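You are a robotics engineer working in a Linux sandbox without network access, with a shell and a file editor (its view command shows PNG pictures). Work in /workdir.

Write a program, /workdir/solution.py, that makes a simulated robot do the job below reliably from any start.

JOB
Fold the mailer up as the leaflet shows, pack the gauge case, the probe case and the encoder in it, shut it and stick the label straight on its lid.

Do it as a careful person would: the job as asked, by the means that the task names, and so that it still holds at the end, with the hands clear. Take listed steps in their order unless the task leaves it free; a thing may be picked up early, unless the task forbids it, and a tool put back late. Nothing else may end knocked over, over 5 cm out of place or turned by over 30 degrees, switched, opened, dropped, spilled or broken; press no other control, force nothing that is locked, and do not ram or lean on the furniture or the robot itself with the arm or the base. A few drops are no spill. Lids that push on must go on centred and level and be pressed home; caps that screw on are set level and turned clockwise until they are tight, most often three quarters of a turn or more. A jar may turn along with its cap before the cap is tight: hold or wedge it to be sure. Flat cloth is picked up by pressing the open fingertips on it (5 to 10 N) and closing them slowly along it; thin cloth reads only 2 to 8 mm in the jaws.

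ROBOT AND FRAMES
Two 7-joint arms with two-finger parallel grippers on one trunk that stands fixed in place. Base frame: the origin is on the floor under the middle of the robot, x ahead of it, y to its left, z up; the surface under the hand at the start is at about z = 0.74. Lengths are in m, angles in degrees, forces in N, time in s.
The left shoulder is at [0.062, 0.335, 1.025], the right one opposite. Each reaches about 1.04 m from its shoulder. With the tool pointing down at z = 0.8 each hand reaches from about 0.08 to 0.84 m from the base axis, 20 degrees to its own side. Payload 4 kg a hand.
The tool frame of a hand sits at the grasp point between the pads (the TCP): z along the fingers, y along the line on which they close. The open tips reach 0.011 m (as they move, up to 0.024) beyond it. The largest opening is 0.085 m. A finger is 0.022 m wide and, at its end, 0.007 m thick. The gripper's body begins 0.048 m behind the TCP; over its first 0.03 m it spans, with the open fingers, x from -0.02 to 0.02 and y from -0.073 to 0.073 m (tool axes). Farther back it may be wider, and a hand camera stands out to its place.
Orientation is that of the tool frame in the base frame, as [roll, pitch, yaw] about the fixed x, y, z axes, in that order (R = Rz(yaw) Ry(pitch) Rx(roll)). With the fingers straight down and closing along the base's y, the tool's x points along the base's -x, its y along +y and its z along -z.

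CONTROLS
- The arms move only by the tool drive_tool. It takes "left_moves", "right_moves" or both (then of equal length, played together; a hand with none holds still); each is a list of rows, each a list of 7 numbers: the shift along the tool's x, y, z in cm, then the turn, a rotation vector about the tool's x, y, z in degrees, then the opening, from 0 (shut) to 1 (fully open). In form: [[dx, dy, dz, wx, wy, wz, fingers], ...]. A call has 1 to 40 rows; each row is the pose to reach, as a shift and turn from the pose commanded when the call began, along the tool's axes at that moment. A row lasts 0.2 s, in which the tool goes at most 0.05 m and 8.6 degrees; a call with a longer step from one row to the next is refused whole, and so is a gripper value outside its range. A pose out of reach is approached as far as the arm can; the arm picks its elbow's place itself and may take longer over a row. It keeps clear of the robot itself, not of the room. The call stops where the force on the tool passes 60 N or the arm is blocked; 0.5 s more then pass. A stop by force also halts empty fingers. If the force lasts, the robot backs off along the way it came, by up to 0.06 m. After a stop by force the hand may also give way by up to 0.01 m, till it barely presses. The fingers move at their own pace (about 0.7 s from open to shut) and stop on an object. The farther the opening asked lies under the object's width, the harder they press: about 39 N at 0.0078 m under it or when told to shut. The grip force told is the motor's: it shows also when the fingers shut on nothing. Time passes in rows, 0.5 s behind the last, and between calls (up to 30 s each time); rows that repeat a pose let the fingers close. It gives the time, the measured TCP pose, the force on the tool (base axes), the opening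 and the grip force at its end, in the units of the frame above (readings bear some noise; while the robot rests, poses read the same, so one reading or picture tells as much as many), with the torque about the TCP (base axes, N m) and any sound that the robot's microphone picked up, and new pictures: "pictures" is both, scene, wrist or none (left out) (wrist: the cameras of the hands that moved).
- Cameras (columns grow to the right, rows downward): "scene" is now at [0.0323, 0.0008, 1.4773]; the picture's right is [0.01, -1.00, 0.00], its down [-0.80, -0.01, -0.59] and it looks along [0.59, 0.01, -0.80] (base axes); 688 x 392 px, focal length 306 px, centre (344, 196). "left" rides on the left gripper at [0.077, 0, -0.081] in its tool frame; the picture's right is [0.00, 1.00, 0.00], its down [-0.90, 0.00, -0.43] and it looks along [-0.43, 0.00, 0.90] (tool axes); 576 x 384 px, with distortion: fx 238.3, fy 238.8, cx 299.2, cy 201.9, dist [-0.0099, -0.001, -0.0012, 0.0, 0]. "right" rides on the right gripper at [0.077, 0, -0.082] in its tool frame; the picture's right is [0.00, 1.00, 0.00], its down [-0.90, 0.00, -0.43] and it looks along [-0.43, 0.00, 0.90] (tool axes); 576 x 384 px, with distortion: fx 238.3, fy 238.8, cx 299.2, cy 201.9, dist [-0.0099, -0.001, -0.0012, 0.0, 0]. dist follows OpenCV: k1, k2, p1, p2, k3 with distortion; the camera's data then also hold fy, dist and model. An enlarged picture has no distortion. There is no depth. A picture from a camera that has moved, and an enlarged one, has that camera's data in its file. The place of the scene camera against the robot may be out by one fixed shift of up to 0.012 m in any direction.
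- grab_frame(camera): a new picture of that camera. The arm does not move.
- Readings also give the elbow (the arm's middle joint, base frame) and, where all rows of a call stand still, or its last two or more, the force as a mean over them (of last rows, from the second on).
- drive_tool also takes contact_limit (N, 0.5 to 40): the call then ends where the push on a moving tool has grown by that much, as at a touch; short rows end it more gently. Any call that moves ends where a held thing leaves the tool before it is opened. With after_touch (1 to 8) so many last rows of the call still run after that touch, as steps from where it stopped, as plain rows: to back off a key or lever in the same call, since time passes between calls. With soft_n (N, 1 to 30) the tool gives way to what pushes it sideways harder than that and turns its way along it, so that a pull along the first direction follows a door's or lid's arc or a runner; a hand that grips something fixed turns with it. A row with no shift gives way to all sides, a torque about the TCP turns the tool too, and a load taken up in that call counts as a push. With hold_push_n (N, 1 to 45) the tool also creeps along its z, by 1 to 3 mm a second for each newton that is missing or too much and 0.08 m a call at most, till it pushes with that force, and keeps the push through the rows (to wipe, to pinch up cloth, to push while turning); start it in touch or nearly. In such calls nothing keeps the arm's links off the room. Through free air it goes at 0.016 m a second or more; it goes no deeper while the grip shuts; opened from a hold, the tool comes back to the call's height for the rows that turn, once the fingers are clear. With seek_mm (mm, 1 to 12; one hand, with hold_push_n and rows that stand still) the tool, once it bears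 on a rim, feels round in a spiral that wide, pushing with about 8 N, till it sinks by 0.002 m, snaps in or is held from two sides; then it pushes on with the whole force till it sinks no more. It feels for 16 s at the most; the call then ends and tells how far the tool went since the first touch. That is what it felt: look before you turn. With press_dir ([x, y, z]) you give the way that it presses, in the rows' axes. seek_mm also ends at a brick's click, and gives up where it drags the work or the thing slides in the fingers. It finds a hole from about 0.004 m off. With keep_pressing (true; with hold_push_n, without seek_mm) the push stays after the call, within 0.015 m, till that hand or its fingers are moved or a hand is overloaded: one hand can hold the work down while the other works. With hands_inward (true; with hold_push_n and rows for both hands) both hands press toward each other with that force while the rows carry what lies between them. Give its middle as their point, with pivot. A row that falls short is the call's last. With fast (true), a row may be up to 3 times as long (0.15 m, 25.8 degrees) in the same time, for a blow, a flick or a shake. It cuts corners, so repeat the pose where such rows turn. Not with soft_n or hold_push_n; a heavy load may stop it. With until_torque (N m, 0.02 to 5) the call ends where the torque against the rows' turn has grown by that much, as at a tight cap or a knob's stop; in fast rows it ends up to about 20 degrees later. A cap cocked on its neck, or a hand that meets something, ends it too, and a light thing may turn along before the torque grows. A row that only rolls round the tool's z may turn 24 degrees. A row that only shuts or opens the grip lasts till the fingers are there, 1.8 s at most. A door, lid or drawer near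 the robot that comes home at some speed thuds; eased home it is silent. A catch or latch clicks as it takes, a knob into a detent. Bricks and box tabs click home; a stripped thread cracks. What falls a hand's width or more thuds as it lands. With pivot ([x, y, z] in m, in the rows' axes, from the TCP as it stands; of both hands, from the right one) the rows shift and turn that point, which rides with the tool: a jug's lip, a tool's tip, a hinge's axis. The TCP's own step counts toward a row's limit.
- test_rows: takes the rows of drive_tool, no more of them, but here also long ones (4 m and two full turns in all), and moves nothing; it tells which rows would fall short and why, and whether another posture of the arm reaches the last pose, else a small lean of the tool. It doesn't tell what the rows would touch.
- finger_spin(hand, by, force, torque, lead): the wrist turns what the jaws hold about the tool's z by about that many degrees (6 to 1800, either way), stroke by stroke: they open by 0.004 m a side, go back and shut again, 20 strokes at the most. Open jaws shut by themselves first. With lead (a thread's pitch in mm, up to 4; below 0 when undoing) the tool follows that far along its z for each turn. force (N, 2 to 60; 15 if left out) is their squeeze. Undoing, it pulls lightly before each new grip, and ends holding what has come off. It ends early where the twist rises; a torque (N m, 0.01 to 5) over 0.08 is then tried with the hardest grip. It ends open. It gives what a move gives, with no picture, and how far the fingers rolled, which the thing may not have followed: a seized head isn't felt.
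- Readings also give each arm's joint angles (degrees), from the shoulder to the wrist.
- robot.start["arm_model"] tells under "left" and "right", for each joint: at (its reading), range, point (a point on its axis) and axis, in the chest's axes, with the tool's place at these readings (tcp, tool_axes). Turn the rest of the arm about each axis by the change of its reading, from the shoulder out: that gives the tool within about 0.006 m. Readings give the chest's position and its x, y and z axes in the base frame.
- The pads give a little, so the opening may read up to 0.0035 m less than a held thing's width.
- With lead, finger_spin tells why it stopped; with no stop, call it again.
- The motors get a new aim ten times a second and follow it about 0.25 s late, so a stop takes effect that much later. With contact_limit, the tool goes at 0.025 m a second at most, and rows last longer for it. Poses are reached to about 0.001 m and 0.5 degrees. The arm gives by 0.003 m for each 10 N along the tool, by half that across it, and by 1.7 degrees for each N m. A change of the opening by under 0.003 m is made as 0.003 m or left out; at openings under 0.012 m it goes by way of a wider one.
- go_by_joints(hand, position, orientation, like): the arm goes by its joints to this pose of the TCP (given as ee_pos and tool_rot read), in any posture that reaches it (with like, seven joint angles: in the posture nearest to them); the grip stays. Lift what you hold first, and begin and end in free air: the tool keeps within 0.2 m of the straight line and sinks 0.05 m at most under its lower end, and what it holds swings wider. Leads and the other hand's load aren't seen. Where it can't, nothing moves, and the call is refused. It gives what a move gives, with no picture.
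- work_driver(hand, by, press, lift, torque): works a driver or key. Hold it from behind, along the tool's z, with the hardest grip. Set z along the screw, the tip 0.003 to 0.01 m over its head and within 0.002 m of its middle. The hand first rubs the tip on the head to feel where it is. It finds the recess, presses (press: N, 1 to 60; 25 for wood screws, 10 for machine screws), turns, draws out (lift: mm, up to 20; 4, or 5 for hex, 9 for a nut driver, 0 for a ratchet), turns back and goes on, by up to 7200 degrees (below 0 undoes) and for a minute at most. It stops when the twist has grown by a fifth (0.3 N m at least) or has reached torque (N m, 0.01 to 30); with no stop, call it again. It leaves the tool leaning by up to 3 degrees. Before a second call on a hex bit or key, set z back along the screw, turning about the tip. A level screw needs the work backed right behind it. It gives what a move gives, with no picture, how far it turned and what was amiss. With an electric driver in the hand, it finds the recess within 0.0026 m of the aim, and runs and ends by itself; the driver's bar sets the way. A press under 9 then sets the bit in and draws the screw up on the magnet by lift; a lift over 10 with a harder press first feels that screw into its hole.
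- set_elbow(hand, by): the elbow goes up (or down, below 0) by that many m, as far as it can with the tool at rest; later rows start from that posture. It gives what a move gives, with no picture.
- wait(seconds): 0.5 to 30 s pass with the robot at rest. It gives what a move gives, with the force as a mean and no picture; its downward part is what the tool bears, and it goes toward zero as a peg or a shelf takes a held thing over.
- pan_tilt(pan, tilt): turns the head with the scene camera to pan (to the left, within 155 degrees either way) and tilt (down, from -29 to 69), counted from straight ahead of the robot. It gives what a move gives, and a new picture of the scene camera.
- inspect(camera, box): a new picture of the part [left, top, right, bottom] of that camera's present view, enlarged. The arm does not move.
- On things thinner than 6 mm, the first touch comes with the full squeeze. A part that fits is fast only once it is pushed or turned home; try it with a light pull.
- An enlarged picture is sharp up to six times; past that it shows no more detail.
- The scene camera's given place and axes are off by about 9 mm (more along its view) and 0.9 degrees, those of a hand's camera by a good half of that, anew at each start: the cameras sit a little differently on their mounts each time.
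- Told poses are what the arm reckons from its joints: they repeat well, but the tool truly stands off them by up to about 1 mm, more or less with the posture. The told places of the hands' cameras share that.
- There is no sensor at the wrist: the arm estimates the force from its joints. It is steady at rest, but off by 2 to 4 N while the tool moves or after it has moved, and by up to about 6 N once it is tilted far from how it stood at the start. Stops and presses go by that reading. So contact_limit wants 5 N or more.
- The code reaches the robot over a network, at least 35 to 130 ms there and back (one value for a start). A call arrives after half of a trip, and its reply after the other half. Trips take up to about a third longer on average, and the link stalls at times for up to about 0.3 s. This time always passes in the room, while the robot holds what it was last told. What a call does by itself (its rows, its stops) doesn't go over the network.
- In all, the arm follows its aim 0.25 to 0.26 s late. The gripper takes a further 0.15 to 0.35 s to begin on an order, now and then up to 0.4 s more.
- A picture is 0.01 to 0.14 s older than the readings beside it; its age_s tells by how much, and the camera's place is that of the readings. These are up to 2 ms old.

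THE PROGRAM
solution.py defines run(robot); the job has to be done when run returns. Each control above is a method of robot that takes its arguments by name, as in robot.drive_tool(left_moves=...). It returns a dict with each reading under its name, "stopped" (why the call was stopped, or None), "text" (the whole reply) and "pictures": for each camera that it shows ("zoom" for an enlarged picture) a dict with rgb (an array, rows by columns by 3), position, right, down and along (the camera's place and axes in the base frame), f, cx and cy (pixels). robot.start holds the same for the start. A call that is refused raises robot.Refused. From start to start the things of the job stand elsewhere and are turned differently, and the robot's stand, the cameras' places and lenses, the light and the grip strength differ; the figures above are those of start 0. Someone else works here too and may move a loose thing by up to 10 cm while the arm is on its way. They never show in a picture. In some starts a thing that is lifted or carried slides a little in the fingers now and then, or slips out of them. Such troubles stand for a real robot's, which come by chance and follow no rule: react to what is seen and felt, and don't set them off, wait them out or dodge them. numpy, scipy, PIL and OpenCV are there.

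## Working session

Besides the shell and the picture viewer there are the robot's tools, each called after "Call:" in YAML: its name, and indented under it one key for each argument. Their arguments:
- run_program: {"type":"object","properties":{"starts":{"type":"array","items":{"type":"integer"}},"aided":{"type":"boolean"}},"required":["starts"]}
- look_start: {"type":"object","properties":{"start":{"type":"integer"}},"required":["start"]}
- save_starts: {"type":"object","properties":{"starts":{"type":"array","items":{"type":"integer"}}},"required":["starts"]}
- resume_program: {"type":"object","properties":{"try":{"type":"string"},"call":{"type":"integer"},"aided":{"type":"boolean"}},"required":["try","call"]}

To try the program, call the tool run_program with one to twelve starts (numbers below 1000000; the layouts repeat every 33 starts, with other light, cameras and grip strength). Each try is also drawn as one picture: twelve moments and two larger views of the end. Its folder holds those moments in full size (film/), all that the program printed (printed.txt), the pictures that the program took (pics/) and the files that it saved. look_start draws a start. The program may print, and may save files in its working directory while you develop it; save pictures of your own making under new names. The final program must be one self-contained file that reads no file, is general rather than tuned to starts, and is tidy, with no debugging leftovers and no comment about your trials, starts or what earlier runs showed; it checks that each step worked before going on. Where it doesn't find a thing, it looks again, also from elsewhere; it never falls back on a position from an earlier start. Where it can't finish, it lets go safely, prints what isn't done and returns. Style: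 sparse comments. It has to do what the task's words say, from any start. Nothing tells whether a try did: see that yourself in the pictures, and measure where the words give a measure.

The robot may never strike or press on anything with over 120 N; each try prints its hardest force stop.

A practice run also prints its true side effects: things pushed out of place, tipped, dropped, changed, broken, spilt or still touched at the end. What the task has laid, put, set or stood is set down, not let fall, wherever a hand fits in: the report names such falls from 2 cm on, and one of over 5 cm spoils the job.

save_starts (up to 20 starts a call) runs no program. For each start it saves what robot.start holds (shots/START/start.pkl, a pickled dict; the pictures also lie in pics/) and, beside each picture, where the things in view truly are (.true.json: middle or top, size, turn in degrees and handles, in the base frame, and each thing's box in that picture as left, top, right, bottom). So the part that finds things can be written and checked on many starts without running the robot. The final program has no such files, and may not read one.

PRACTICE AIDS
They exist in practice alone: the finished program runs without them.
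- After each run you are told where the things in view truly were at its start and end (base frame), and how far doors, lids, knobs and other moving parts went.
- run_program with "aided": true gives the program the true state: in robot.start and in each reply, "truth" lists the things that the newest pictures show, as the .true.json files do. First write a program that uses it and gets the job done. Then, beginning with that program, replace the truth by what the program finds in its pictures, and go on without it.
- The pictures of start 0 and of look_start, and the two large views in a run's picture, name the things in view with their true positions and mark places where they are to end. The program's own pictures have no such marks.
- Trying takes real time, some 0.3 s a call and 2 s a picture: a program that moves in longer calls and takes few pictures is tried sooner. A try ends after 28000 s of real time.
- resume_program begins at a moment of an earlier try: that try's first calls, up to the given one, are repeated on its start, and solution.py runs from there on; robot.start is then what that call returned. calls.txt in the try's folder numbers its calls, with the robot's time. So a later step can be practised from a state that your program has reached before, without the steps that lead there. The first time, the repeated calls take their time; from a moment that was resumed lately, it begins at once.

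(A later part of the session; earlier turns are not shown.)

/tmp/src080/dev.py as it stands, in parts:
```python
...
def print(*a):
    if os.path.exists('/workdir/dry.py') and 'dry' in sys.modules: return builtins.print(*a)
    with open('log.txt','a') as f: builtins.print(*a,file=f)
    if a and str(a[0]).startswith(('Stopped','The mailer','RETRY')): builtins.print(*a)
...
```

Call:
run_program:
  starts: [100,101,102,103,104,105,106,107,108,109,110]

```text
start 100: the program ran to its end; ended at 994 s after 430 calls; force stops 0; side effects: none; picture: runs/081_start100/film.png
truly, at the start (base frame, m): mailer middle [0.485, 0.015, 0.741], turned -103.0 degrees; gauge case middle [0.586, 0.337, 0.748], turned -172.0 degrees; mailer inside top [0.489, 0.014, 0.743], turned -103.0 degrees; probe case middle [0.864, 0.31, 0.748], turned 111.0 degrees; encoder middle [0.798, 0.15, 0.748], turned -101.0 degrees; label middle [0.653, -0.361, 0.815], turned -65.0 degrees; mailer right back ear middle [0.556, -0.139, 0.741], turned to 0.0 degrees (shut 90.0, open 0.0); mailer right wall top middle [0.444, -0.167, 0.741], turned to 0.0 degrees (shut 90.0, open 0.0); mailer right inner wall middle [0.436, -0.206, 0.741], turned to 0.0 degrees (shut 90.0, open 0.0); mailer right outer wall middle [0.453, -0.127, 0.741], turned to -0.0 degrees (shut 90.0, open 0.0); mailer right lid wing middle [0.66, -0.152, 0.741], turned to 0.0 degrees (shut 90.0, open 0.0); mailer right front ear middle [0.355, -0.094, 0.741], turned to -0.0 degrees (shut 90.0, open 0.0); label feeder middle [0.683, -0.348, 0.777], turned -65.0 degrees; mailer back wall middle [0.587, -0.007, 0.741], turned to -0.0 degrees (shut 90.0, open 0.0); mailer left inner wall middle [0.534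, 0.237, 0.741], turned to 0.0 degrees (shut 90.0, open 0.0); mailer left wall top middle [0.526, 0.198, 0.741], turned to 0.0 degrees (shut 90.0, open 0.0)
truly, at the end (base frame, m): label middle [0.5, 0.012, 0.816], turned -90.0 degrees; mailer left wall top middle [0.5, 0.139, 0.817], turned to 89.4 degrees (shut 90.0, open 0.0); mailer left inner wall middle [0.5, 0.135, 0.78], turned to 90.0 degrees (shut 90.0, open 0.0); mailer right wall top middle [0.499, -0.071, 0.817], turned to 89.5 degrees (shut 90.0, open 0.0); label feeder middle [0.683, -0.348, 0.777], turned -65.0 degrees; mailer right outer wall middle [0.499, -0.075, 0.779], turned to 89.6 degrees (shut 90.0, open 0.0); mailer right lid wing middle [0.5, -0.063, 0.786], turned to 90.5 degrees (shut 90.0, open 0.0); mailer right inner wall middle [0.499, -0.068, 0.78], turned to 90.0 degrees (shut 90.0, open 0.0); mailer lid middle [0.5, 0.034, 0.814], turned to 91.1 degrees (shut 90.0, open 0.0)
truly, parts that move: mailer right back ear turns from 90 (shut) to 0 (open) degrees: 0 at the start, -78.9 to 164.5 on the way, 89.6 at the end; mailer right wall top turns from 90 (shut) to 0 (open) degrees: 0 at the start, 0 to 92.1 on the way, 89.5 at the end; mailer right inner wall turns from 90 (shut) to 0 (open) degrees: 0 at the start, 0 to 120.9 on the way, 90 at the end; mailer right outer wall turns from 90 (shut) to 0 (open) degrees: -0 at the start, -0 to 90.4 on the way, 89.6 at the end; mailer right lid wing turns from 90 (shut) to 0 (open) degrees: 0 at the start, -0.7 to 172 on the way, 90.5 at the end; mailer right front ear turns from 90 (shut) to 0 (open) degrees: -0 at the start, -76.6 to 171 on the way, 89.6 at the end; mailer back wall turns from 90 (shut) to 0 (open) degrees: -0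 at the start, -0 to 162 on the way, 91 at the end; mailer left inner wall turns from 90 (shut) to 0 (open) degrees: 0 at the start, -0.1 to 123.6 on the way, 90 at the end
The mailer is folded, packed, shut and labelled.

start 101: the program ran to its end; ended at 1012 s after 438 calls; force stops 0; side effects: none; picture: runs/081_start101/film.png
truly, at the start (base frame, m): mailer middle [0.49, 0.131, 0.741], turned -103.0 degrees; gauge case middle [0.695, 0.289, 0.748], turned -147.0 degrees; mailer inside top [0.494, 0.13, 0.743], turned -103.0 degrees; probe case middle [0.844, 0.318, 0.748], turned 131.0 degrees; encoder middle [0.712, 0.498, 0.748], turned 82.0 degrees; label middle [0.774, -0.351, 0.815], turned -125.0 degrees; mailer left inner wall middle [0.54, 0.352, 0.741], turned to 0.0 degrees (shut 90.0, open 0.0); mailer left wall top middle [0.531, 0.313, 0.741], turned to 0.0 degrees (shut 90.0, open 0.0); mailer right front ear middle [0.36, 0.022, 0.741], turned to -0.0 degrees (shut 90.0, open 0.0); mailer right wall top middle [0.449, -0.052, 0.741], turned to 0.0 degrees (shut 90.0, open 0.0); mailer left outer wall middle [0.522, 0.273, 0.741], turned to -0.0 degrees (shut 90.0, open 0.0); mailer right inner wall middle [0.44, -0.091, 0.741], turned to 0.0 degrees (shut 90.0, open 0.0); mailer right outer wall middle [0.458, -0.012, 0.741], turned to -0.0 degrees (shut 90.0, open 0.0); mailer left front ear middle [0.42, 0.285, 0.741], turned to -0.0 degrees (shut 90.0, open 0.0); mailer left back ear middle [0.62, 0.24, 0.741], turned to 0.0 degrees (shut 90.0, open 0.0); mailer right back ear middle [0.56, -0.024, 0.741], turned to 0.0 degrees (shut 90.0, open 0.0)
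truly, at the end (base frame, m): label middle [0.492, 0.019, 0.816], turned -91.0 degrees; mailer left wall top middle [0.496, 0.144, 0.816], turned to 91.7 degrees (shut 90.0, open 0.0); mailer left outer wall middle [0.496, 0.147, 0.779], turned to 89.6 degrees (shut 90.0, open 0.0); mailer left inner wall middle [0.496, 0.14, 0.779], turned to 87.7 degrees (shut 90.0, open 0.0); mailer right wall top middle [0.493, -0.067, 0.817], turned to 88.9 degrees (shut 90.0, open 0.0); mailer lid middle [0.495, 0.039, 0.814], turned to 91.1 degrees (shut 90.0, open 0.0); mailer right outer wall middle [0.493, -0.07, 0.779], turned to 89.6 degrees (shut 90.0, open 0.0); mailer right inner wall middle [0.493, -0.063, 0.78], turned to 90.5 degrees (shut 90.0, open 0.0)
truly, parts that move: mailer left inner wall turns from 90 (shut) to 0 (open) degrees: 0 at the start, 0 to 109 on the way, 87.7 at the end; mailer left wall top turns from 90 (shut) to 0 (open) degrees: 0 at the start, 0 to 97.4 on the way, 91.7 at the end; mailer right front ear turns from 90 (shut) to 0 (open) degrees: -0 at the start, -77.8 to 170.5 on the way, 89.6 at the end; mailer right wall top turns from 90 (shut) to 0 (open) degrees: 0 at the start, 0 to 92 on the way, 88.9 at the end; mailer left outer wall turns from 90 (shut) to 0 (open) degrees: -0 at the start, -0 to 90.3 on the way, 89.6 at the end; mailer right inner wall turns from 90 (shut) to 0 (open) degrees: 0 at the start, -0.1 to 122.3 on the way, 90.5 at the end; mailer right outer wall turns from 90 (shut) to 0 (open) degrees: -0 at the start, -0 to 90.3 on the way, 89.6 at the end; mailer left front ear turns from 90 (shut) to 0 (open) degrees: -0 at the start, -77.8 to 171.5 on the way, 89.6 at the end
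The mailer is folded, packed, shut and labelled.

start 102: the program ran to its end; ended at 1051 s after 453 calls; force stops 0; side effects: none; picture: runs/081_start102/film.png
truly, at the start (base frame, m): mailer middle [0.467, -0.065, 0.741], turned -121.0 degrees; gauge case middle [0.476, 0.337, 0.748], turned 158.0 degrees; mailer inside top [0.47, -0.067, 0.743], turned -121.0 degrees; probe case middle [0.779, 0.094, 0.748], turned 108.0 degrees; encoder middle [0.603, 0.234, 0.748], turned 127.0 degrees; label middle [0.473, -0.495, 0.815], turned -93.0 degrees; mailer right back ear middle [0.486, -0.233, 0.741], turned to 0.0 degrees (shut 90.0, open 0.0); mailer left front ear middle [0.447, 0.104, 0.741], turned to -0.0 degrees (shut 90.0, open 0.0); mailer right lid wing middle [0.581, -0.278, 0.741], turned to 0.0 degrees (shut 90.0, open 0.0); mailer right outer wall middle [0.392, -0.19, 0.741], turned to -0.0 degrees (shut 90.0, open 0.0); mailer right wall top middle [0.371, -0.225, 0.741], turned to 0.0 degrees (shut 90.0, open 0.0); mailer back wall middle [0.556, -0.118, 0.741], turned to -0.0 degrees (shut 90.0, open 0.0); mailer right inner wall middle [0.351, -0.26, 0.741], turned to 0.0 degrees (shut 90.0, open 0.0); mailer left wall top middle [0.562, 0.096, 0.741], turned to 0.0 degrees (shut 90.0, open 0.0); mailer left outer wall middle [0.541, 0.061, 0.741], turned to -0.0 degrees (shut 90.0, open 0.0); mailer lid middle [0.644, -0.17, 0.741], turned to -0.0 degrees (shut 90.0, open 0.0)
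truly, at the end (base frame, m): label middle [0.44, 0.008, 0.816], turned -94.0 degrees; label feeder middle [0.506, -0.496, 0.777], turned -93.0 degrees; mailer left wall top middle [0.448, 0.135, 0.817], turned to 90.1 degrees (shut 90.0, open 0.0); mailer left outer wall middle [0.448, 0.139, 0.779], turned to 89.6 degrees (shut 90.0, open 0.0); mailer left inner wall middle [0.448, 0.132, 0.78], turned to 89.4 degrees (shut 90.0, open 0.0); mailer right wall top middle [0.436, -0.075, 0.817], turned to 89.0 degrees (shut 90.0, open 0.0); mailer right outer wall middle [0.435, -0.078, 0.779], turned to 89.6 degrees (shut 90.0, open 0.0); mailer right inner wall middle [0.436, -0.071, 0.78], turned to 90.4 degrees (shut 90.0, open 0.0); mailer lid middle [0.442, 0.03, 0.814], turned to 91.1 degrees (shut 90.0, open 0.0)
truly, parts that move: mailer right back ear turns from 90 (shut) to 0 (open) degrees: 0 at the start, -78.9 to 163.8 on the way, 89.6 at the end; mailer left front ear turns from 90 (shut) to 0 (open) degrees: -0 at the start, -77.9 to 172 on the way, 89.6 at the end; mailer right lid wing turns from 90 (shut) to 0 (open) degrees: 0 at the start, 0 to 172 on the way, 91.8 at the end; mailer right outer wall turns from 90 (shut) to 0 (open) degrees: -0 at the start, -0.1 to 90.3 on the way, 89.6 at the end; mailer right wall top turns from 90 (shut) to 0 (open) degrees: 0 at the start, -0.9 to 92.1 on the way, 89 at the end; mailer back wall turns from 90 (shut) to 0 (open) degrees: -0 at the start, -0 to 162 on the way, 91 at the end; mailer right inner wall turns from 90 (shut) to 0 (open) degrees: 0 at the start, -0.1 to 123.2 on the way, 90.4 at the end; mailer left wall top turns from 90 (shut) to 0 (open) degrees: 0 at the start, 0 to 92.7 on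 the way, 90.1 at the end
The mailer is folded, packed, shut and labelled.

start 103: the program ran to its end; ended at 1098 s after 448 calls; force stops 0; side effects: none; picture: runs/081_start103/film.png
truly, at the start (base frame, m): mailer middle [0.53, 0.155, 0.741], turned -86.0 degrees; gauge case middle [0.379, 0.362, 0.748], turned 54.0 degrees; mailer inside top [0.534, 0.155, 0.743], turned -86.0 degrees; probe case middle [0.662, 0.407, 0.748], turned -144.0 degrees; encoder middle [0.495, 0.584, 0.748], turned -109.0 degrees; label middle [0.693, -0.249, 0.815], turned -98.0 degrees; mailer right front ear middle [0.437, 0.013, 0.741], turned to -0.0 degrees (shut 90.0, open 0.0); mailer left inner wall middle [0.514, 0.381, 0.741], turned to 0.0 degrees (shut 90.0, open 0.0); mailer front wall middle [0.427, 0.148, 0.741], turned to 0.0 degrees (shut 90.0, open 0.0); mailer right outer wall middle [0.541, 0.009, 0.741], turned to 0.0 degrees (shut 90.0, open 0.0); mailer left wall top middle [0.517, 0.341, 0.741], turned to 0.0 degrees (shut 90.0, open 0.0); mailer right wall top middle [0.543, -0.031, 0.741], turned to 0.0 degrees (shut 90.0, open 0.0); mailer right inner wall middle [0.546, -0.072, 0.741], turned to 0.0 degrees (shut 90.0, open 0.0); mailer left outer wall middle [0.52, 0.301, 0.741], turned to 0.0 degrees (shut 90.0, open 0.0); mailer left back ear middle [0.623, 0.297, 0.741], turned to 0.0 degrees (shut 90.0, open 0.0); mailer left front ear middle [0.418, 0.282, 0.741], turned to -0.0 degrees (shut 90.0, open 0.0)
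truly, at the end (base frame, m): label middle [0.453, 0.018, 0.816], turned -90.0 degrees; mailer left wall top middle [0.454, 0.143, 0.817], turned to 89.8 degrees (shut 90.0, open 0.0); mailer left outer wall middle [0.454, 0.146, 0.779], turned to 89.6 degrees (shut 90.0, open 0.0); mailer left inner wall middle [0.454, 0.139, 0.78], turned to 89.6 degrees (shut 90.0, open 0.0); mailer right wall top middle [0.454, -0.068, 0.817], turned to 88.8 degrees (shut 90.0, open 0.0); mailer right outer wall middle [0.454, -0.071, 0.779], turned to 89.6 degrees (shut 90.0, open 0.0); mailer lid middle [0.454, 0.037, 0.814], turned to 91.0 degrees (shut 90.0, open 0.0); mailer right lid wing middle [0.455, -0.059, 0.786], turned to 91.9 degrees (shut 90.0, open 0.0); mailer right inner wall middle [0.454, -0.064, 0.78], turned to 90.7 degrees (shut 90.0, open 0.0)
truly, parts that move: mailer right front ear turns from 90 (shut) to 0 (open) degrees: -0 at the start, -78.3 to 169.9 on the way, 89.6 at the end; mailer left inner wall turns from 90 (shut) to 0 (open) degrees: 0 at the start, 0 to 123.7 on the way, 89.6 at the end; mailer front wall turns from 90 (shut) to 0 (open) degrees: 0 at the start, -0.4 to 161.6 on the way, 89.3 at the end; mailer right outer wall turns from 90 (shut) to 0 (open) degrees: 0 at the start, 0 to 90.4 on the way, 89.6 at the end; mailer left wall top turns from 90 (shut) to 0 (open) degrees: 0 at the start, -0.6 to 92.4 on the way, 89.8 at the end; mailer right wall top turns from 90 (shut) to 0 (open) degrees: 0 at the start, 0 to 91.5 on the way, 88.8 at the end; mailer right inner wall turns from 90 (shut) to 0 (open) degrees: 0 at the start, -0.1 to 124.2 on the way, 90.7 at the end; mailer left outer wall turns from 90 (shut) to 0 (open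) degrees: 0 at the start, -0.1 to 90.4 on the way, 89.6 at the end
The mailer is folded, packed, shut and labelled.

start 104: the program ran to its end; ended at 984 s after 423 calls; force stops 0; side effects: none; picture: runs/081_start104/film.png
truly, at the start (base frame, m): mailer middle [0.579, 0.082, 0.741], turned -69.0 degrees; gauge case middle [0.547, 0.515, 0.748], turned -40.0 degrees; mailer inside top [0.583, 0.084, 0.743], turned -69.0 degrees; probe case middle [0.707, 0.519, 0.748], turned 115.0 degrees; encoder middle [0.825, 0.357, 0.748], turned -91.0 degrees; label middle [0.75, -0.313, 0.815], turned -66.0 degrees; mailer left inner wall middle [0.497, 0.294, 0.741], turned to 0.0 degrees (shut 90.0, open 0.0); mailer right front ear middle [0.533, -0.081, 0.741], turned to -0.0 degrees (shut 90.0, open 0.0); mailer front wall middle [0.483, 0.044, 0.741], turned to 0.0 degrees (shut 90.0, open 0.0); mailer left wall top middle [0.511, 0.256, 0.741], turned to 0.0 degrees (shut 90.0, open 0.0); mailer left outer wall middle [0.526, 0.218, 0.741], turned to -0.0 degrees (shut 90.0, open 0.0); mailer left back ear middle [0.626, 0.245, 0.741], turned to 0.0 degrees (shut 90.0, open 0.0); mailer right outer wall middle [0.632, -0.054, 0.741], turned to -0.0 degrees (shut 90.0, open 0.0); mailer right wall top middle [0.647, -0.092, 0.741], turned to 0.0 degrees (shut 90.0, open 0.0); mailer right inner wall middle [0.662, -0.129, 0.741], turned to 0.0 degrees (shut 90.0, open 0.0); mailer left front ear middle [0.435, 0.171, 0.741], turned to -0.0 degrees (shut 90.0, open 0.0)
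truly, at the end (base frame, m): label middle [0.483, 0.013, 0.816], turned -90.0 degrees; mailer left wall top middle [0.486, 0.14, 0.817], turned to 89.9 degrees (shut 90.0, open 0.0); mailer left inner wall middle [0.486, 0.136, 0.78], turned to 89.6 degrees (shut 90.0, open 0.0); mailer right wall top middle [0.485, -0.07, 0.817], turned to 90.1 degrees (shut 90.0, open 0.0); mailer right outer wall middle [0.485, -0.074, 0.779], turned to 89.6 degrees (shut 90.0, open 0.0); mailer lid middle [0.486, 0.035, 0.814], turned to 91.1 degrees (shut 90.0, open 0.0); mailer right lid wing middle [0.486, -0.061, 0.786], turned to 91.8 degrees (shut 90.0, open 0.0); mailer right inner wall middle [0.485, -0.067, 0.78], turned to 89.4 degrees (shut 90.0, open 0.0)
truly, parts that move: mailer left inner wall turns from 90 (shut) to 0 (open) degrees: 0 at the start, -0.1 to 123.5 on the way, 89.6 at the end; mailer right front ear turns from 90 (shut) to 0 (open) degrees: -0 at the start, -78.3 to 168.6 on the way, 89.6 at the end; mailer front wall turns from 90 (shut) to 0 (open) degrees: 0 at the start, -0.7 to 161.6 on the way, 89.4 at the end; mailer left wall top turns from 90 (shut) to 0 (open) degrees: 0 at the start, 0 to 91.9 on the way, 89.9 at the end; mailer left outer wall turns from 90 (shut) to 0 (open) degrees: -0 at the start, -0 to 90.4 on the way, 89.6 at the end; mailer left back ear turns from 90 (shut) to 0 (open) degrees: 0 at the start, -78.8 to 171 on the way, 89.6 at the end; mailer right outer wall turns from 90 (shut) to 0 (open) degrees: -0 at the start, -0 to 90.7 on the way, 89.6 at the end; mailer right wall top turns from 90 (shut) to 0 (open) degrees: 0 at the start, 0 to 92.3 on the way, 90.1 at the end
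The mailer is folded, packed, shut and labelled.

start 105: the program ran to its end; ended at 986 s after 432 calls; force stops 0; side effects: none; picture: runs/081_start105/film.png
truly, at the start (base frame, m): mailer middle [0.596, -0.049, 0.741], turned -107.0 degrees; gauge case middle [0.506, 0.299, 0.748], turned -20.0 degrees; mailer inside top [0.6, -0.05, 0.743], turned -107.0 degrees; probe case middle [0.723, 0.468, 0.748], turned -101.0 degrees; encoder middle [0.712, 0.332, 0.748], turned 137.0 degrees; label middle [0.63, -0.369, 0.815], turned -81.0 degrees; mailer right outer wall middle [0.553, -0.189, 0.741], turned to -0.0 degrees (shut 90.0, open 0.0); mailer right front ear middle [0.458, -0.148, 0.741], turned to -0.0 degrees (shut 90.0, open 0.0); mailer right wall top middle [0.541, -0.228, 0.741], turned to 0.0 degrees (shut 90.0, open 0.0); mailer front wall middle [0.497, -0.018, 0.741], turned to 0.0 degrees (shut 90.0, open 0.0); mailer right inner wall middle [0.529, -0.266, 0.741], turned to 0.0 degrees (shut 90.0, open 0.0); mailer right back ear middle [0.654, -0.209, 0.741], turned to 0.0 degrees (shut 90.0, open 0.0); mailer back wall middle [0.696, -0.08, 0.741], turned to -0.0 degrees (shut 90.0, open 0.0); label feeder middle [0.663, -0.364, 0.777], turned -81.0 degrees; mailer left front ear middle [0.538, 0.11, 0.741], turned to -0.0 degrees (shut 90.0, open 0.0); mailer left outer wall middle [0.64, 0.09, 0.741], turned to -0.0 degrees (shut 90.0, open 0.0)
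truly, at the end (base frame, m): label middle [0.475, 0.015, 0.816], turned -92.0 degrees; mailer left wall top middle [0.482, 0.14, 0.817], turned to 89.4 degrees (shut 90.0, open 0.0); mailer left inner wall middle [0.482, 0.137, 0.78], turned to 90.0 degrees (shut 90.0, open 0.0); label feeder middle [0.663, -0.364, 0.777], turned -81.0 degrees; mailer right wall top middle [0.474, -0.07, 0.817], turned to 89.1 degrees (shut 90.0, open 0.0); mailer right outer wall middle [0.474, -0.073, 0.779], turned to 89.6 degrees (shut 90.0, open 0.0); mailer lid middle [0.478, 0.035, 0.814], turned to 91.0 degrees (shut 90.0, open 0.0); mailer right lid wing middle [0.475, -0.061, 0.786], turned to 91.2 degrees (shut 90.0, open 0.0); mailer right inner wall middle [0.475, -0.066, 0.78], turned to 90.4 degrees (shut 90.0, open 0.0)
truly, parts that move: mailer right outer wall turns from 90 (shut) to 0 (open) degrees: -0 at the start, -0 to 90.3 on the way, 89.6 at the end; mailer right front ear turns from 90 (shut) to 0 (open) degrees: -0 at the start, -77.6 to 171.8 on the way, 89.6 at the end; mailer right wall top turns from 90 (shut) to 0 (open) degrees: 0 at the start, 0 to 91.6 on the way, 89.1 at the end; mailer front wall turns from 90 (shut) to 0 (open) degrees: 0 at the start, -0.6 to 161.4 on the way, 89.3 at the end; mailer right inner wall turns from 90 (shut) to 0 (open) degrees: 0 at the start, -0.1 to 121.7 on the way, 90.4 at the end; mailer right back ear turns from 90 (shut) to 0 (open) degrees: 0 at the start, -78.9 to 163.2 on the way, 89.6 at the end; mailer back wall turns from 90 (shut) to 0 (open) degrees: -0 at the start, -0 to 162.1 on the way, 91 at the end; mailer left front ear turns from 90 (shut) to 0 (open) degrees: -0 at the start, -77.6 to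 172 on the way, 89.6 at the end
The mailer is folded, packed, shut and labelled.

start 106: the program ran to its end; ended at 1015 s after 445 calls; force stops 0; side effects: none; picture: runs/081_start106/film.png
truly, at the start (base frame, m): mailer middle [0.496, -0.074, 0.741], turned -94.0 degrees; gauge case middle [0.62, 0.312, 0.748], turned 23.0 degrees; mailer inside top [0.5, -0.074, 0.743], turned -94.0 degrees; probe case middle [0.775, 0.289, 0.748], turned -19.0 degrees; encoder middle [0.824, 0.079, 0.748], turned -120.0 degrees; label middle [0.754, -0.33, 0.815], turned -83.0 degrees; mailer left inner wall middle [0.512, 0.152, 0.741], turned to 0.0 degrees (shut 90.0, open 0.0); mailer left wall top middle [0.509, 0.112, 0.741], turned to 0.0 degrees (shut 90.0, open 0.0); mailer left outer wall middle [0.506, 0.071, 0.741], turned to -0.0 degrees (shut 90.0, open 0.0); mailer right outer wall middle [0.485, -0.22, 0.741], turned to -0.0 degrees (shut 90.0, open 0.0); mailer right back ear middle [0.589, -0.216, 0.741], turned to 0.0 degrees (shut 90.0, open 0.0); mailer right wall top middle [0.483, -0.261, 0.741], turned to 0.0 degrees (shut 90.0, open 0.0); mailer left front ear middle [0.403, 0.068, 0.741], turned to -0.0 degrees (shut 90.0, open 0.0); mailer left back ear middle [0.608, 0.053, 0.741], turned to 0.0 degrees (shut 90.0, open 0.0); mailer back wall middle [0.6, -0.081, 0.741], turned to -0.0 degrees (shut 90.0, open 0.0); mailer right inner wall middle [0.48, -0.301, 0.741], turned to 0.0 degrees (shut 90.0, open 0.0)
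truly, at the end (base frame, m): label middle [0.492, 0.015, 0.816], turned -91.0 degrees; mailer left wall top middle [0.496, 0.142, 0.817], turned to 88.8 degrees (shut 90.0, open 0.0); mailer left outer wall middle [0.496, 0.145, 0.779], turned to 89.6 degrees (shut 90.0, open 0.0); mailer left inner wall middle [0.496, 0.138, 0.78], turned to 90.6 degrees (shut 90.0, open 0.0); mailer right wall top middle [0.494, -0.069, 0.817], turned to 89.9 degrees (shut 90.0, open 0.0); mailer right outer wall middle [0.494, -0.072, 0.779], turned to 89.6 degrees (shut 90.0, open 0.0); mailer lid middle [0.495, 0.037, 0.814], turned to 91.0 degrees (shut 90.0, open 0.0); mailer right lid wing middle [0.494, -0.06, 0.786], turned to 91.3 degrees (shut 90.0, open 0.0); mailer right inner wall middle [0.494, -0.065, 0.78], turned to 89.5 degrees (shut 90.0, open 0.0)
truly, parts that move: mailer left inner wall turns from 90 (shut) to 0 (open) degrees: 0 at the start, -0.1 to 123.6 on the way, 90.6 at the end; mailer left wall top turns from 90 (shut) to 0 (open) degrees: 0 at the start, 0 to 91.4 on the way, 88.8 at the end; mailer left outer wall turns from 90 (shut) to 0 (open) degrees: -0 at the start, -0 to 90.4 on the way, 89.6 at the end; mailer right outer wall turns from 90 (shut) to 0 (open) degrees: -0 at the start, -0 to 90.3 on the way, 89.6 at the end; mailer right back ear turns from 90 (shut) to 0 (open) degrees: 0 at the start, -78.9 to 165.4 on the way, 89.6 at the end; mailer right wall top turns from 90 (shut) to 0 (open) degrees: 0 at the start, 0 to 92.9 on the way, 89.9 at the end; mailer left front ear turns from 90 (shut) to 0 (open) degrees: -0 at the start, -77.7 to 171.6 on the way, 89.6 at the end; mailer left back ear turns from 90 (shut) to 0 (open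) degrees: 0 at the start, -78.9 to 170 on the way, 89.6 at the end
The mailer is folded, packed, shut and labelled.

start 107: the program ran to its end; ended at 999 s after 433 calls; force stops 0; side effects: none; picture: runs/081_start107/film.png
truly, at the start (base frame, m): mailer middle [0.558, 0.203, 0.741], turned -139.0 degrees; gauge case middle [0.436, 0.497, 0.748], turned -153.0 degrees; mailer inside top [0.561, 0.2, 0.743], turned -139.0 degrees; probe case middle [0.655, 0.496, 0.748], turned -129.0 degrees; encoder middle [0.808, 0.408, 0.748], turned -92.0 degrees; label middle [0.455, -0.395, 0.815], turned -82.0 degrees; mailer right inner wall middle [0.388, 0.053, 0.741], turned to 0.0 degrees (shut 90.0, open 0.0); mailer right wall top middle [0.418, 0.079, 0.741], turned to 0.0 degrees (shut 90.0, open 0.0); mailer right outer wall middle [0.449, 0.106, 0.741], turned to 0.0 degrees (shut 90.0, open 0.0); mailer left front ear middle [0.592, 0.369, 0.741], turned to -0.0 degrees (shut 90.0, open 0.0); mailer right back ear middle [0.525, 0.036, 0.741], turned to 0.0 degrees (shut 90.0, open 0.0); mailer right lid wing middle [0.601, -0.036, 0.741], turned to 0.0 degrees (shut 90.0, open 0.0); mailer front wall middle [0.49, 0.281, 0.741], turned to 0.0 degrees (shut 90.0, open 0.0); mailer right front ear middle [0.389, 0.191, 0.741], turned to -0.0 degrees (shut 90.0, open 0.0); mailer left outer wall middle [0.668, 0.299, 0.741], turned to 0.0 degrees (shut 90.0, open 0.0); mailer left wall top middle [0.699, 0.326, 0.741], turned to 0.0 degrees (shut 90.0, open 0.0)
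truly, at the end (base frame, m): label middle [0.44, 0.021, 0.816], turned -88.0 degrees; label feeder middle [0.488, -0.391, 0.777], turned -82.0 degrees; mailer left wall top middle [0.435, 0.148, 0.817], turned to 88.5 degrees (shut 90.0, open 0.0); mailer left outer wall middle [0.435, 0.151, 0.779], turned to 89.6 degrees (shut 90.0, open 0.0); mailer left inner wall middle [0.435, 0.144, 0.78], turned to 90.9 degrees (shut 90.0, open 0.0); mailer right wall top middle [0.445, -0.062, 0.817], turned to 87.9 degrees (shut 90.0, open 0.0); mailer lid middle [0.44, 0.043, 0.814], turned to 91.1 degrees (shut 90.0, open 0.0); mailer right outer wall middle [0.445, -0.065, 0.779], turned to 89.6 degrees (shut 90.0, open 0.0); mailer right inner wall middle [0.444, -0.058, 0.78], turned to 91.5 degrees (shut 90.0, open 0.0)
truly, parts that move: mailer right inner wall turns from 90 (shut) to 0 (open) degrees: 0 at the start, -0.1 to 124.5 on the way, 91.5 at the end; mailer right wall top turns from 90 (shut) to 0 (open) degrees: 0 at the start, 0 to 91.8 on the way, 87.9 at the end; mailer right outer wall turns from 90 (shut) to 0 (open) degrees: 0 at the start, -0.1 to 90.4 on the way, 89.6 at the end; mailer left front ear turns from 90 (shut) to 0 (open) degrees: -0 at the start, -78.2 to 169.4 on the way, 89.6 at the end; mailer right back ear turns from 90 (shut) to 0 (open) degrees: 0 at the start, -78.8 to 166.8 on the way, 89.6 at the end; mailer right lid wing turns from 90 (shut) to 0 (open) degrees: 0 at the start, -0.9 to 172 on the way, 92.1 at the end; mailer front wall turns from 90 (shut) to 0 (open) degrees: 0 at the start, -0.3 to 161.6 on the way, 89.4 at the end; mailer right front ear turns from 90 (shut) to 0 (open) degrees: -0 at the start, -78.2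 to 168 on the way, 89.6 at the end
The mailer is folded, packed, shut and labelled.

start 108: the program ran to its end; ended at 1021 s after 436 calls; force stops 0; side effects: none; picture: runs/081_start108/film.png
truly, at the start (base frame, m): mailer middle [0.535, 0.011, 0.741], turned -88.0 degrees; gauge case middle [0.569, 0.414, 0.748], turned -107.0 degrees; mailer inside top [0.539, 0.012, 0.743], turned -88.0 degrees; probe case middle [0.703, 0.258, 0.748], turned -161.0 degrees; encoder middle [0.857, 0.191, 0.748], turned 159.0 degrees; label middle [0.756, -0.345, 0.815], turned -51.0 degrees; mailer right outer wall middle [0.541, -0.134, 0.741], turned to -0.0 degrees (shut 90.0, open 0.0); mailer right wall top middle [0.543, -0.175, 0.741], turned to 0.0 degrees (shut 90.0, open 0.0); mailer left inner wall middle [0.525, 0.238, 0.741], turned to 0.0 degrees (shut 90.0, open 0.0); mailer right front ear middle [0.438, -0.128, 0.741], turned to -0.0 degrees (shut 90.0, open 0.0); mailer left wall top middle [0.527, 0.198, 0.741], turned to 0.0 degrees (shut 90.0, open 0.0); mailer right inner wall middle [0.545, -0.216, 0.741], turned to 0.0 degrees (shut 90.0, open 0.0); mailer right back ear middle [0.643, -0.119, 0.741], turned to 0.0 degrees (shut 90.0, open 0.0); mailer left outer wall middle [0.529, 0.157, 0.741], turned to -0.0 degrees (shut 90.0, open 0.0); mailer left front ear middle [0.427, 0.142, 0.741], turned to -0.0 degrees (shut 90.0, open 0.0); mailer front wall middle [0.431, 0.007, 0.741], turned to 0.0 degrees (shut 90.0, open 0.0)
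truly, at the end (base frame, m): label middle [0.478, 0.014, 0.816], turned -88.0 degrees; mailer left wall top middle [0.477, 0.14, 0.816], turned to 90.9 degrees (shut 90.0, open 0.0); mailer left outer wall middle [0.477, 0.144, 0.779], turned to 89.6 degrees (shut 90.0, open 0.0); mailer left inner wall middle [0.477, 0.136, 0.779], turned to 88.5 degrees (shut 90.0, open 0.0); mailer right wall top middle [0.484, -0.07, 0.817], turned to 89.6 degrees (shut 90.0, open 0.0); mailer right outer wall middle [0.484, -0.073, 0.779], turned to 89.6 degrees (shut 90.0, open 0.0); mailer lid middle [0.481, 0.035, 0.814], turned to 91.2 degrees (shut 90.0, open 0.0); mailer right inner wall middle [0.484, -0.066, 0.78], turned to 89.8 degrees (shut 90.0, open 0.0)
truly, parts that move: mailer right outer wall turns from 90 (shut) to 0 (open) degrees: -0 at the start, -0 to 90.3 on the way, 89.6 at the end; mailer right wall top turns from 90 (shut) to 0 (open) degrees: 0 at the start, 0 to 92.8 on the way, 89.6 at the end; mailer left inner wall turns from 90 (shut) to 0 (open) degrees: 0 at the start, -0.1 to 110.3 on the way, 88.5 at the end; mailer right front ear turns from 90 (shut) to 0 (open) degrees: -0 at the start, -77.9 to 170.2 on the way, 89.6 at the end; mailer left wall top turns from 90 (shut) to 0 (open) degrees: 0 at the start, 0 to 93.8 on the way, 90.9 at the end; mailer right inner wall turns from 90 (shut) to 0 (open) degrees: 0 at the start, 0 to 117 on the way, 89.8 at the end; mailer right back ear turns from 90 (shut) to 0 (open) degrees: 0 at the start, -78.8 to 165.3 on the way, 89.6 at the end; mailer left outer wall turns from 90 (shut) to 0 (open) degrees: -0 at the start, -0 to 90.3 on the way, 89.6 at the end
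The mailer is folded, packed, shut and labelled.

start 109: the program ran to its end; ended at 1018 s after 432 calls; force stops 0; side effects: none; picture: runs/081_start109/film.png
truly, at the start (base frame, m): mailer middle [0.546, 0.031, 0.741], turned -70.0 degrees; gauge case middle [0.576, 0.514, 0.748], turned 6.0 degrees; mailer inside top [0.55, 0.032, 0.743], turned -70.0 degrees; probe case middle [0.813, 0.379, 0.748], turned 40.0 degrees; encoder middle [0.514, 0.364, 0.748], turned 69.0 degrees; label middle [0.742, -0.219, 0.815], turned -106.0 degrees; mailer front wall middle [0.449, -0.004, 0.741], turned to 0.0 degrees (shut 90.0, open 0.0); mailer right front ear middle [0.496, -0.131, 0.741], turned to -0.0 degrees (shut 90.0, open 0.0); mailer right outer wall middle [0.596, -0.106, 0.741], turned to -0.0 degrees (shut 90.0, open 0.0); mailer left front ear middle [0.404, 0.123, 0.741], turned to -0.0 degrees (shut 90.0, open 0.0); mailer right wall top middle [0.61, -0.145, 0.741], turned to 0.0 degrees (shut 90.0, open 0.0); mailer left outer wall middle [0.496, 0.168, 0.741], turned to -0.0 degrees (shut 90.0, open 0.0); mailer back wall middle [0.644, 0.067, 0.741], turned to -0.0 degrees (shut 90.0, open 0.0); mailer right inner wall middle [0.624, -0.182, 0.741], turned to 0.0 degrees (shut 90.0, open 0.0); mailer right back ear middle [0.689, -0.061, 0.741], turned to 0.0 degrees (shut 90.0, open 0.0); mailer left wall top middle [0.482, 0.207, 0.741], turned to 0.0 degrees (shut 90.0, open 0.0)
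truly, at the end (base frame, m): label middle [0.495, 0.029, 0.816], turned -88.0 degrees; mailer left wall top middle [0.491, 0.159, 0.817], turned to 89.3 degrees (shut 90.0, open 0.0); mailer left outer wall middle [0.491, 0.162, 0.779], turned to 89.6 degrees (shut 90.0, open 0.0); mailer left inner wall middle [0.491, 0.155, 0.78], turned to 90.2 degrees (shut 90.0, open 0.0); mailer right wall top middle [0.498, -0.051, 0.817], turned to 88.8 degrees (shut 90.0, open 0.0); mailer lid middle [0.495, 0.054, 0.814], turned to 91.0 degrees (shut 90.0, open 0.0); mailer front wall middle [0.428, 0.052, 0.779], turned to 89.3 degrees (shut 90.0, open 0.0); mailer tuck flap middle [0.431, 0.052, 0.778], turned to 88.6 degrees (shut 90.0, open 0.0); mailer right outer wall middle [0.498, -0.054, 0.779], turned to 89.6 degrees (shut 90.0, open 0.0)
truly, parts that move: mailer front wall turns from 90 (shut) to 0 (open) degrees: 0 at the start, -0.2 to 161.5 on the way, 89.3 at the end; mailer right front ear turns from 90 (shut) to 0 (open) degrees: -0 at the start, -77.9 to 171.9 on the way, 89.6 at the end; mailer right outer wall turns from 90 (shut) to 0 (open) degrees: -0 at the start, -0 to 90.3 on the way, 89.6 at the end; mailer left front ear turns from 90 (shut) to 0 (open) degrees: -0 at the start, -77.9 to 170.8 on the way, 89.6 at the end; mailer right wall top turns from 90 (shut) to 0 (open) degrees: 0 at the start, 0 to 91.7 on the way, 88.8 at the end; mailer left outer wall turns from 90 (shut) to 0 (open) degrees: -0 at the start, -0 to 90.4 on the way, 89.6 at the end; mailer back wall turns from 90 (shut) to 0 (open) degrees: -0 at the start, -0 to 162 on the way, 91 at the end; mailer right inner wall turns from 90 (shut) to 0 (open) degrees: 0 at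 the start, -0.1 to 123 on the way, 90.7 at the end
The mailer is folded, packed, shut and labelled.

start 110: the program ran to its end; ended at 973 s after 419 calls; force stops 0; side effects: none; picture: runs/081_start110/film.png
truly, at the start (base frame, m): mailer middle [0.473, 0.073, 0.741], turned -100.0 degrees; gauge case middle [0.439, 0.378, 0.748], turned 25.0 degrees; mailer inside top [0.477, 0.072, 0.743], turned -100.0 degrees; probe case middle [0.659, 0.323, 0.748], turned -100.0 degrees; encoder middle [0.839, 0.212, 0.748], turned -99.0 degrees; label middle [0.662, -0.393, 0.815], turned -108.0 degrees; mailer right front ear middle [0.349, -0.043, 0.741], turned to -0.0 degrees (shut 90.0, open 0.0); mailer right outer wall middle [0.449, -0.071, 0.741], turned to -0.0 degrees (shut 90.0, open 0.0); mailer left inner wall middle [0.512, 0.297, 0.741], turned to 0.0 degrees (shut 90.0, open 0.0); mailer right wall top middle [0.442, -0.111, 0.741], turned to 0.0 degrees (shut 90.0, open 0.0); mailer right inner wall middle [0.435, -0.151, 0.741], turned to 0.0 degrees (shut 90.0, open 0.0); mailer left wall top middle [0.505, 0.257, 0.741], turned to 0.0 degrees (shut 90.0, open 0.0); mailer front wall middle [0.371, 0.09, 0.741], turned to 0.0 degrees (shut 90.0, open 0.0); mailer left outer wall middle [0.498, 0.217, 0.741], turned to -0.0 degrees (shut 90.0, open 0.0); mailer right back ear middle [0.552, -0.078, 0.741], turned to 0.0 degrees (shut 90.0, open 0.0); mailer left back ear middle [0.597, 0.189, 0.741], turned to 0.0 degrees (shut 90.0, open 0.0)
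truly, at the end (base frame, m): label middle [0.428, 0.022, 0.816], turned -92.0 degrees; mailer left wall top middle [0.436, 0.15, 0.816], turned to 91.5 degrees (shut 90.0, open 0.0); mailer left outer wall middle [0.436, 0.153, 0.779], turned to 89.6 degrees (shut 90.0, open 0.0); mailer left inner wall middle [0.435, 0.146, 0.779], turned to 87.9 degrees (shut 90.0, open 0.0); mailer right wall top middle [0.427, -0.061, 0.817], turned to 89.4 degrees (shut 90.0, open 0.0); mailer lid middle [0.432, 0.044, 0.814], turned to 91.3 degrees (shut 90.0, open 0.0); label feeder middle [0.694, -0.403, 0.777], turned -108.0 degrees; mailer right outer wall middle [0.427, -0.064, 0.779], turned to 89.6 degrees (shut 90.0, open 0.0); mailer right inner wall middle [0.427, -0.057, 0.78], turned to 90.0 degrees (shut 90.0, open 0.0)
truly, parts that move: mailer right front ear turns from 90 (shut) to 0 (open) degrees: -0 at the start, -78.1 to 170.8 on the way, 89.6 at the end; mailer right outer wall turns from 90 (shut) to 0 (open) degrees: -0 at the start, -0.1 to 90.4 on the way, 89.6 at the end; mailer left inner wall turns from 90 (shut) to 0 (open) degrees: 0 at the start, -0.1 to 110.7 on the way, 87.9 at the end; mailer right wall top turns from 90 (shut) to 0 (open) degrees: 0 at the start, -0.6 to 92 on the way, 89.4 at the end; mailer right inner wall turns from 90 (shut) to 0 (open) degrees: 0 at the start, 0 to 123.7 on the way, 90 at the end; mailer left wall top turns from 90 (shut) to 0 (open) degrees: 0 at the start, 0 to 93.5 on the way, 91.5 at the end; mailer front wall turns from 90 (shut) to 0 (open) degrees: 0 at the start, -0.1 to 161.6 on the way, 89.4 at the end; mailer left outer wall turns from 90 (shut) to 0 (open) degrees: -0 at the start, -0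 to 90.3 on the way, 89.6 at the end
The mailer is folded, packed, shut and labelled.
```

View /workdir/runs/081_start109/film.png

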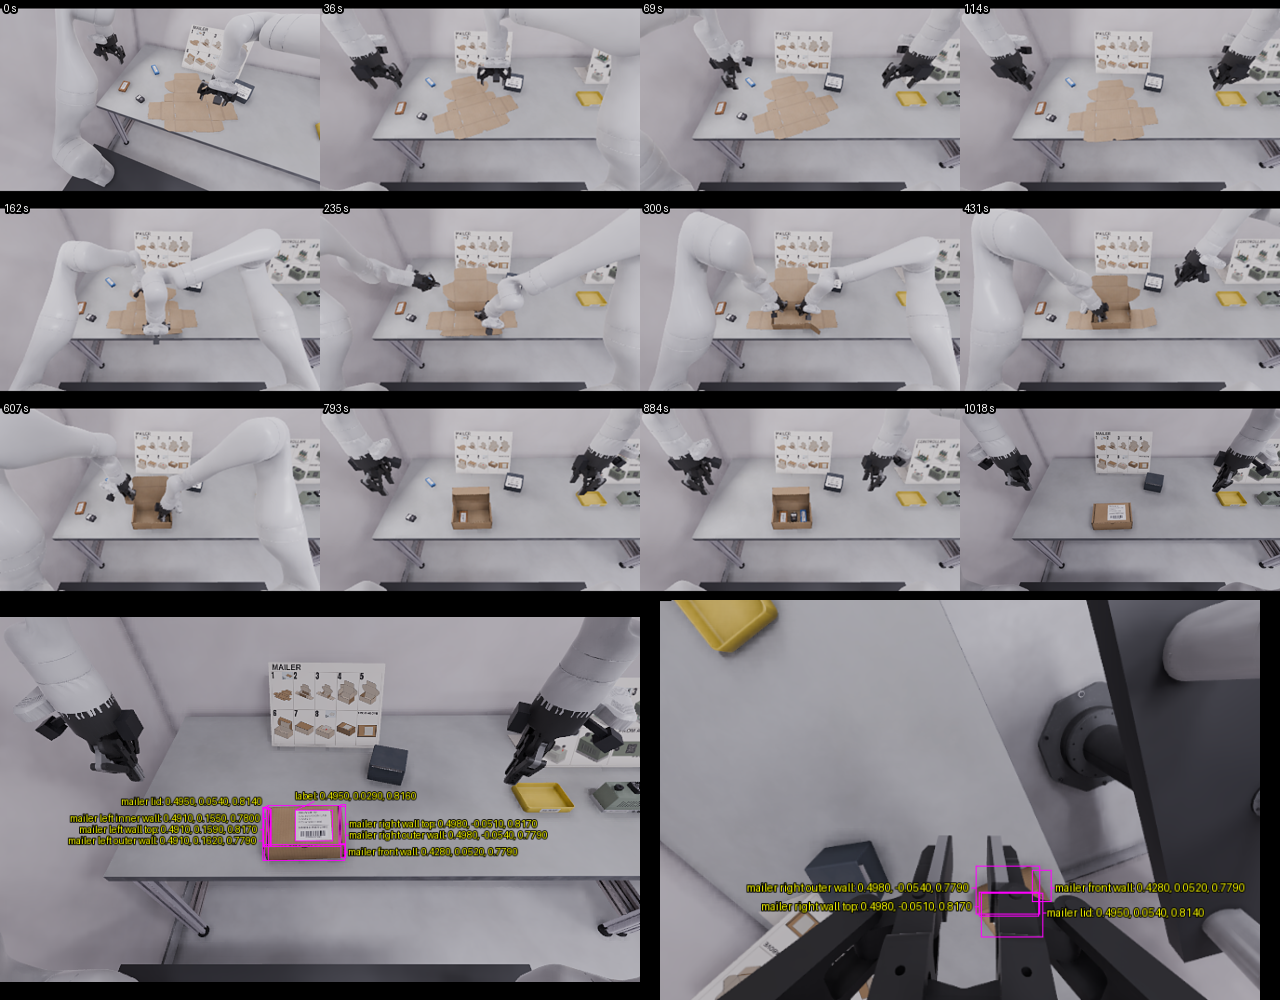

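```bash
cd /workdir; ls runs/081_start109 runs/081_start109/film; ls runs/081_start109/pics | tail -30; ls start0/pics pics | head -20
```

```text
runs/081_start109:
calls.txt
film
film.png
pics
printed.txt
solution.py

runs/081_start109/film:
00_0s.png
01_36s.png
02_69s.png
03_114s.png
04_162s.png
05_235s.png
06_300s.png
07_431s.png
08_607s.png
09_793s.png
10_884s.png
11_1018s.png
413_zoom.json
413_zoom.png
421_zoom.json
421_zoom.png
424_left.json
424_left.png
425_zoom.json
425_zoom.png
426_zoom.json
426_zoom.png
428_right.json
428_right.png
429_zoom.json
429_zoom.png
437_zoom.json
437_zoom.png
440_left.json
440_left.png
441_zoom.json
441_zoom.png
444_left.json
444_left.png
445_zoom.json
445_zoom.png
480_zoom.json
480_zoom.png
482_left.json
482_left.png
483_zoom.json
483_zoom.png
pics:
ar.png
keep.png
layouts.png
leaf.png
tpl.png
w.png

start0/pics:
000_left.json
000_left.png
000_right.json
000_right.png
000_scene.json
000_scene.png
```

View /workdir/pics/leaf.png

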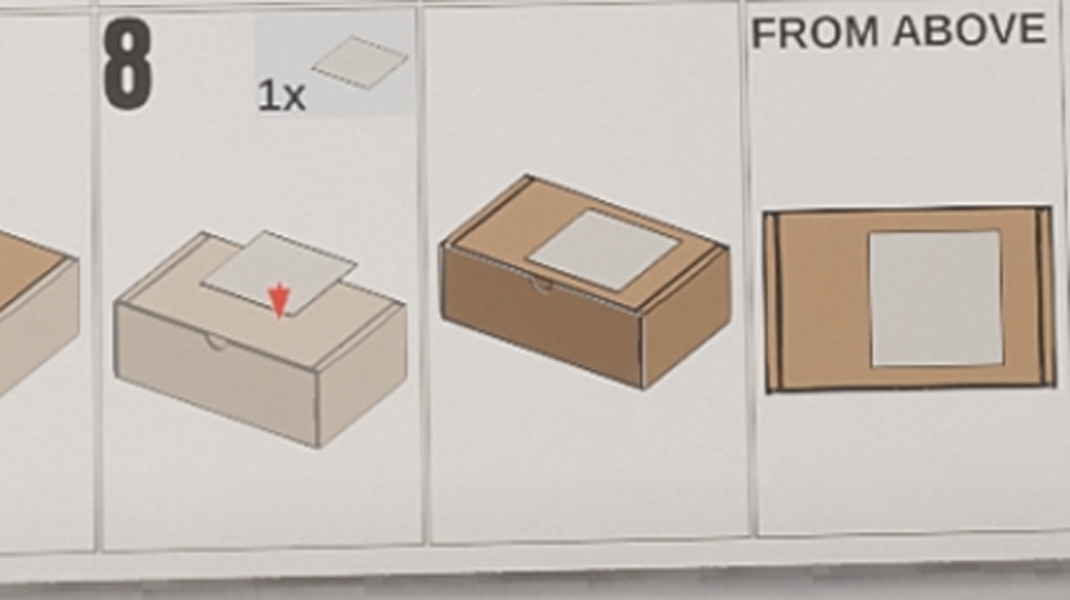

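```bash
cd /workdir; ls runs/081_start109/pics | head -12; python3 - <<'EOF'
import cv2,glob,numpy as np
ims=[]
for s in range(100,111):
    f=sorted(glob.glob(f'runs/081_start{s}/film/11_*.png'))[0]
    im=cv2.imread(f); print(im.shape,end=' ')
    c=im[20:290,230:470]; ims.append(cv2.resize(c,None,fx=1.3,fy=1.3,interpolation=cv2.INTER_CUBIC))
ims.append(ims[0]*0)
cv2.imwrite('/tmp/m.png',np.vstack([np.hstack(ims[i:i+4]) for i in (0,4,8)]))
EOF
```

```text
000_left.json
000_left.png
000_right.json
000_right.png
000_scene.json
000_scene.png
001_scene.json
001_scene.png
005_zoom.json
005_zoom.png
006_zoom.json
006_zoom.png
(400, 640, 3) (400, 640, 3) (400, 640, 3) (400, 640, 3) (400, 640, 3) (400, 640, 3) (400, 640, 3) (400, 640, 3) (400, 640, 3) (400, 640, 3) (400, 640, 3) 
```

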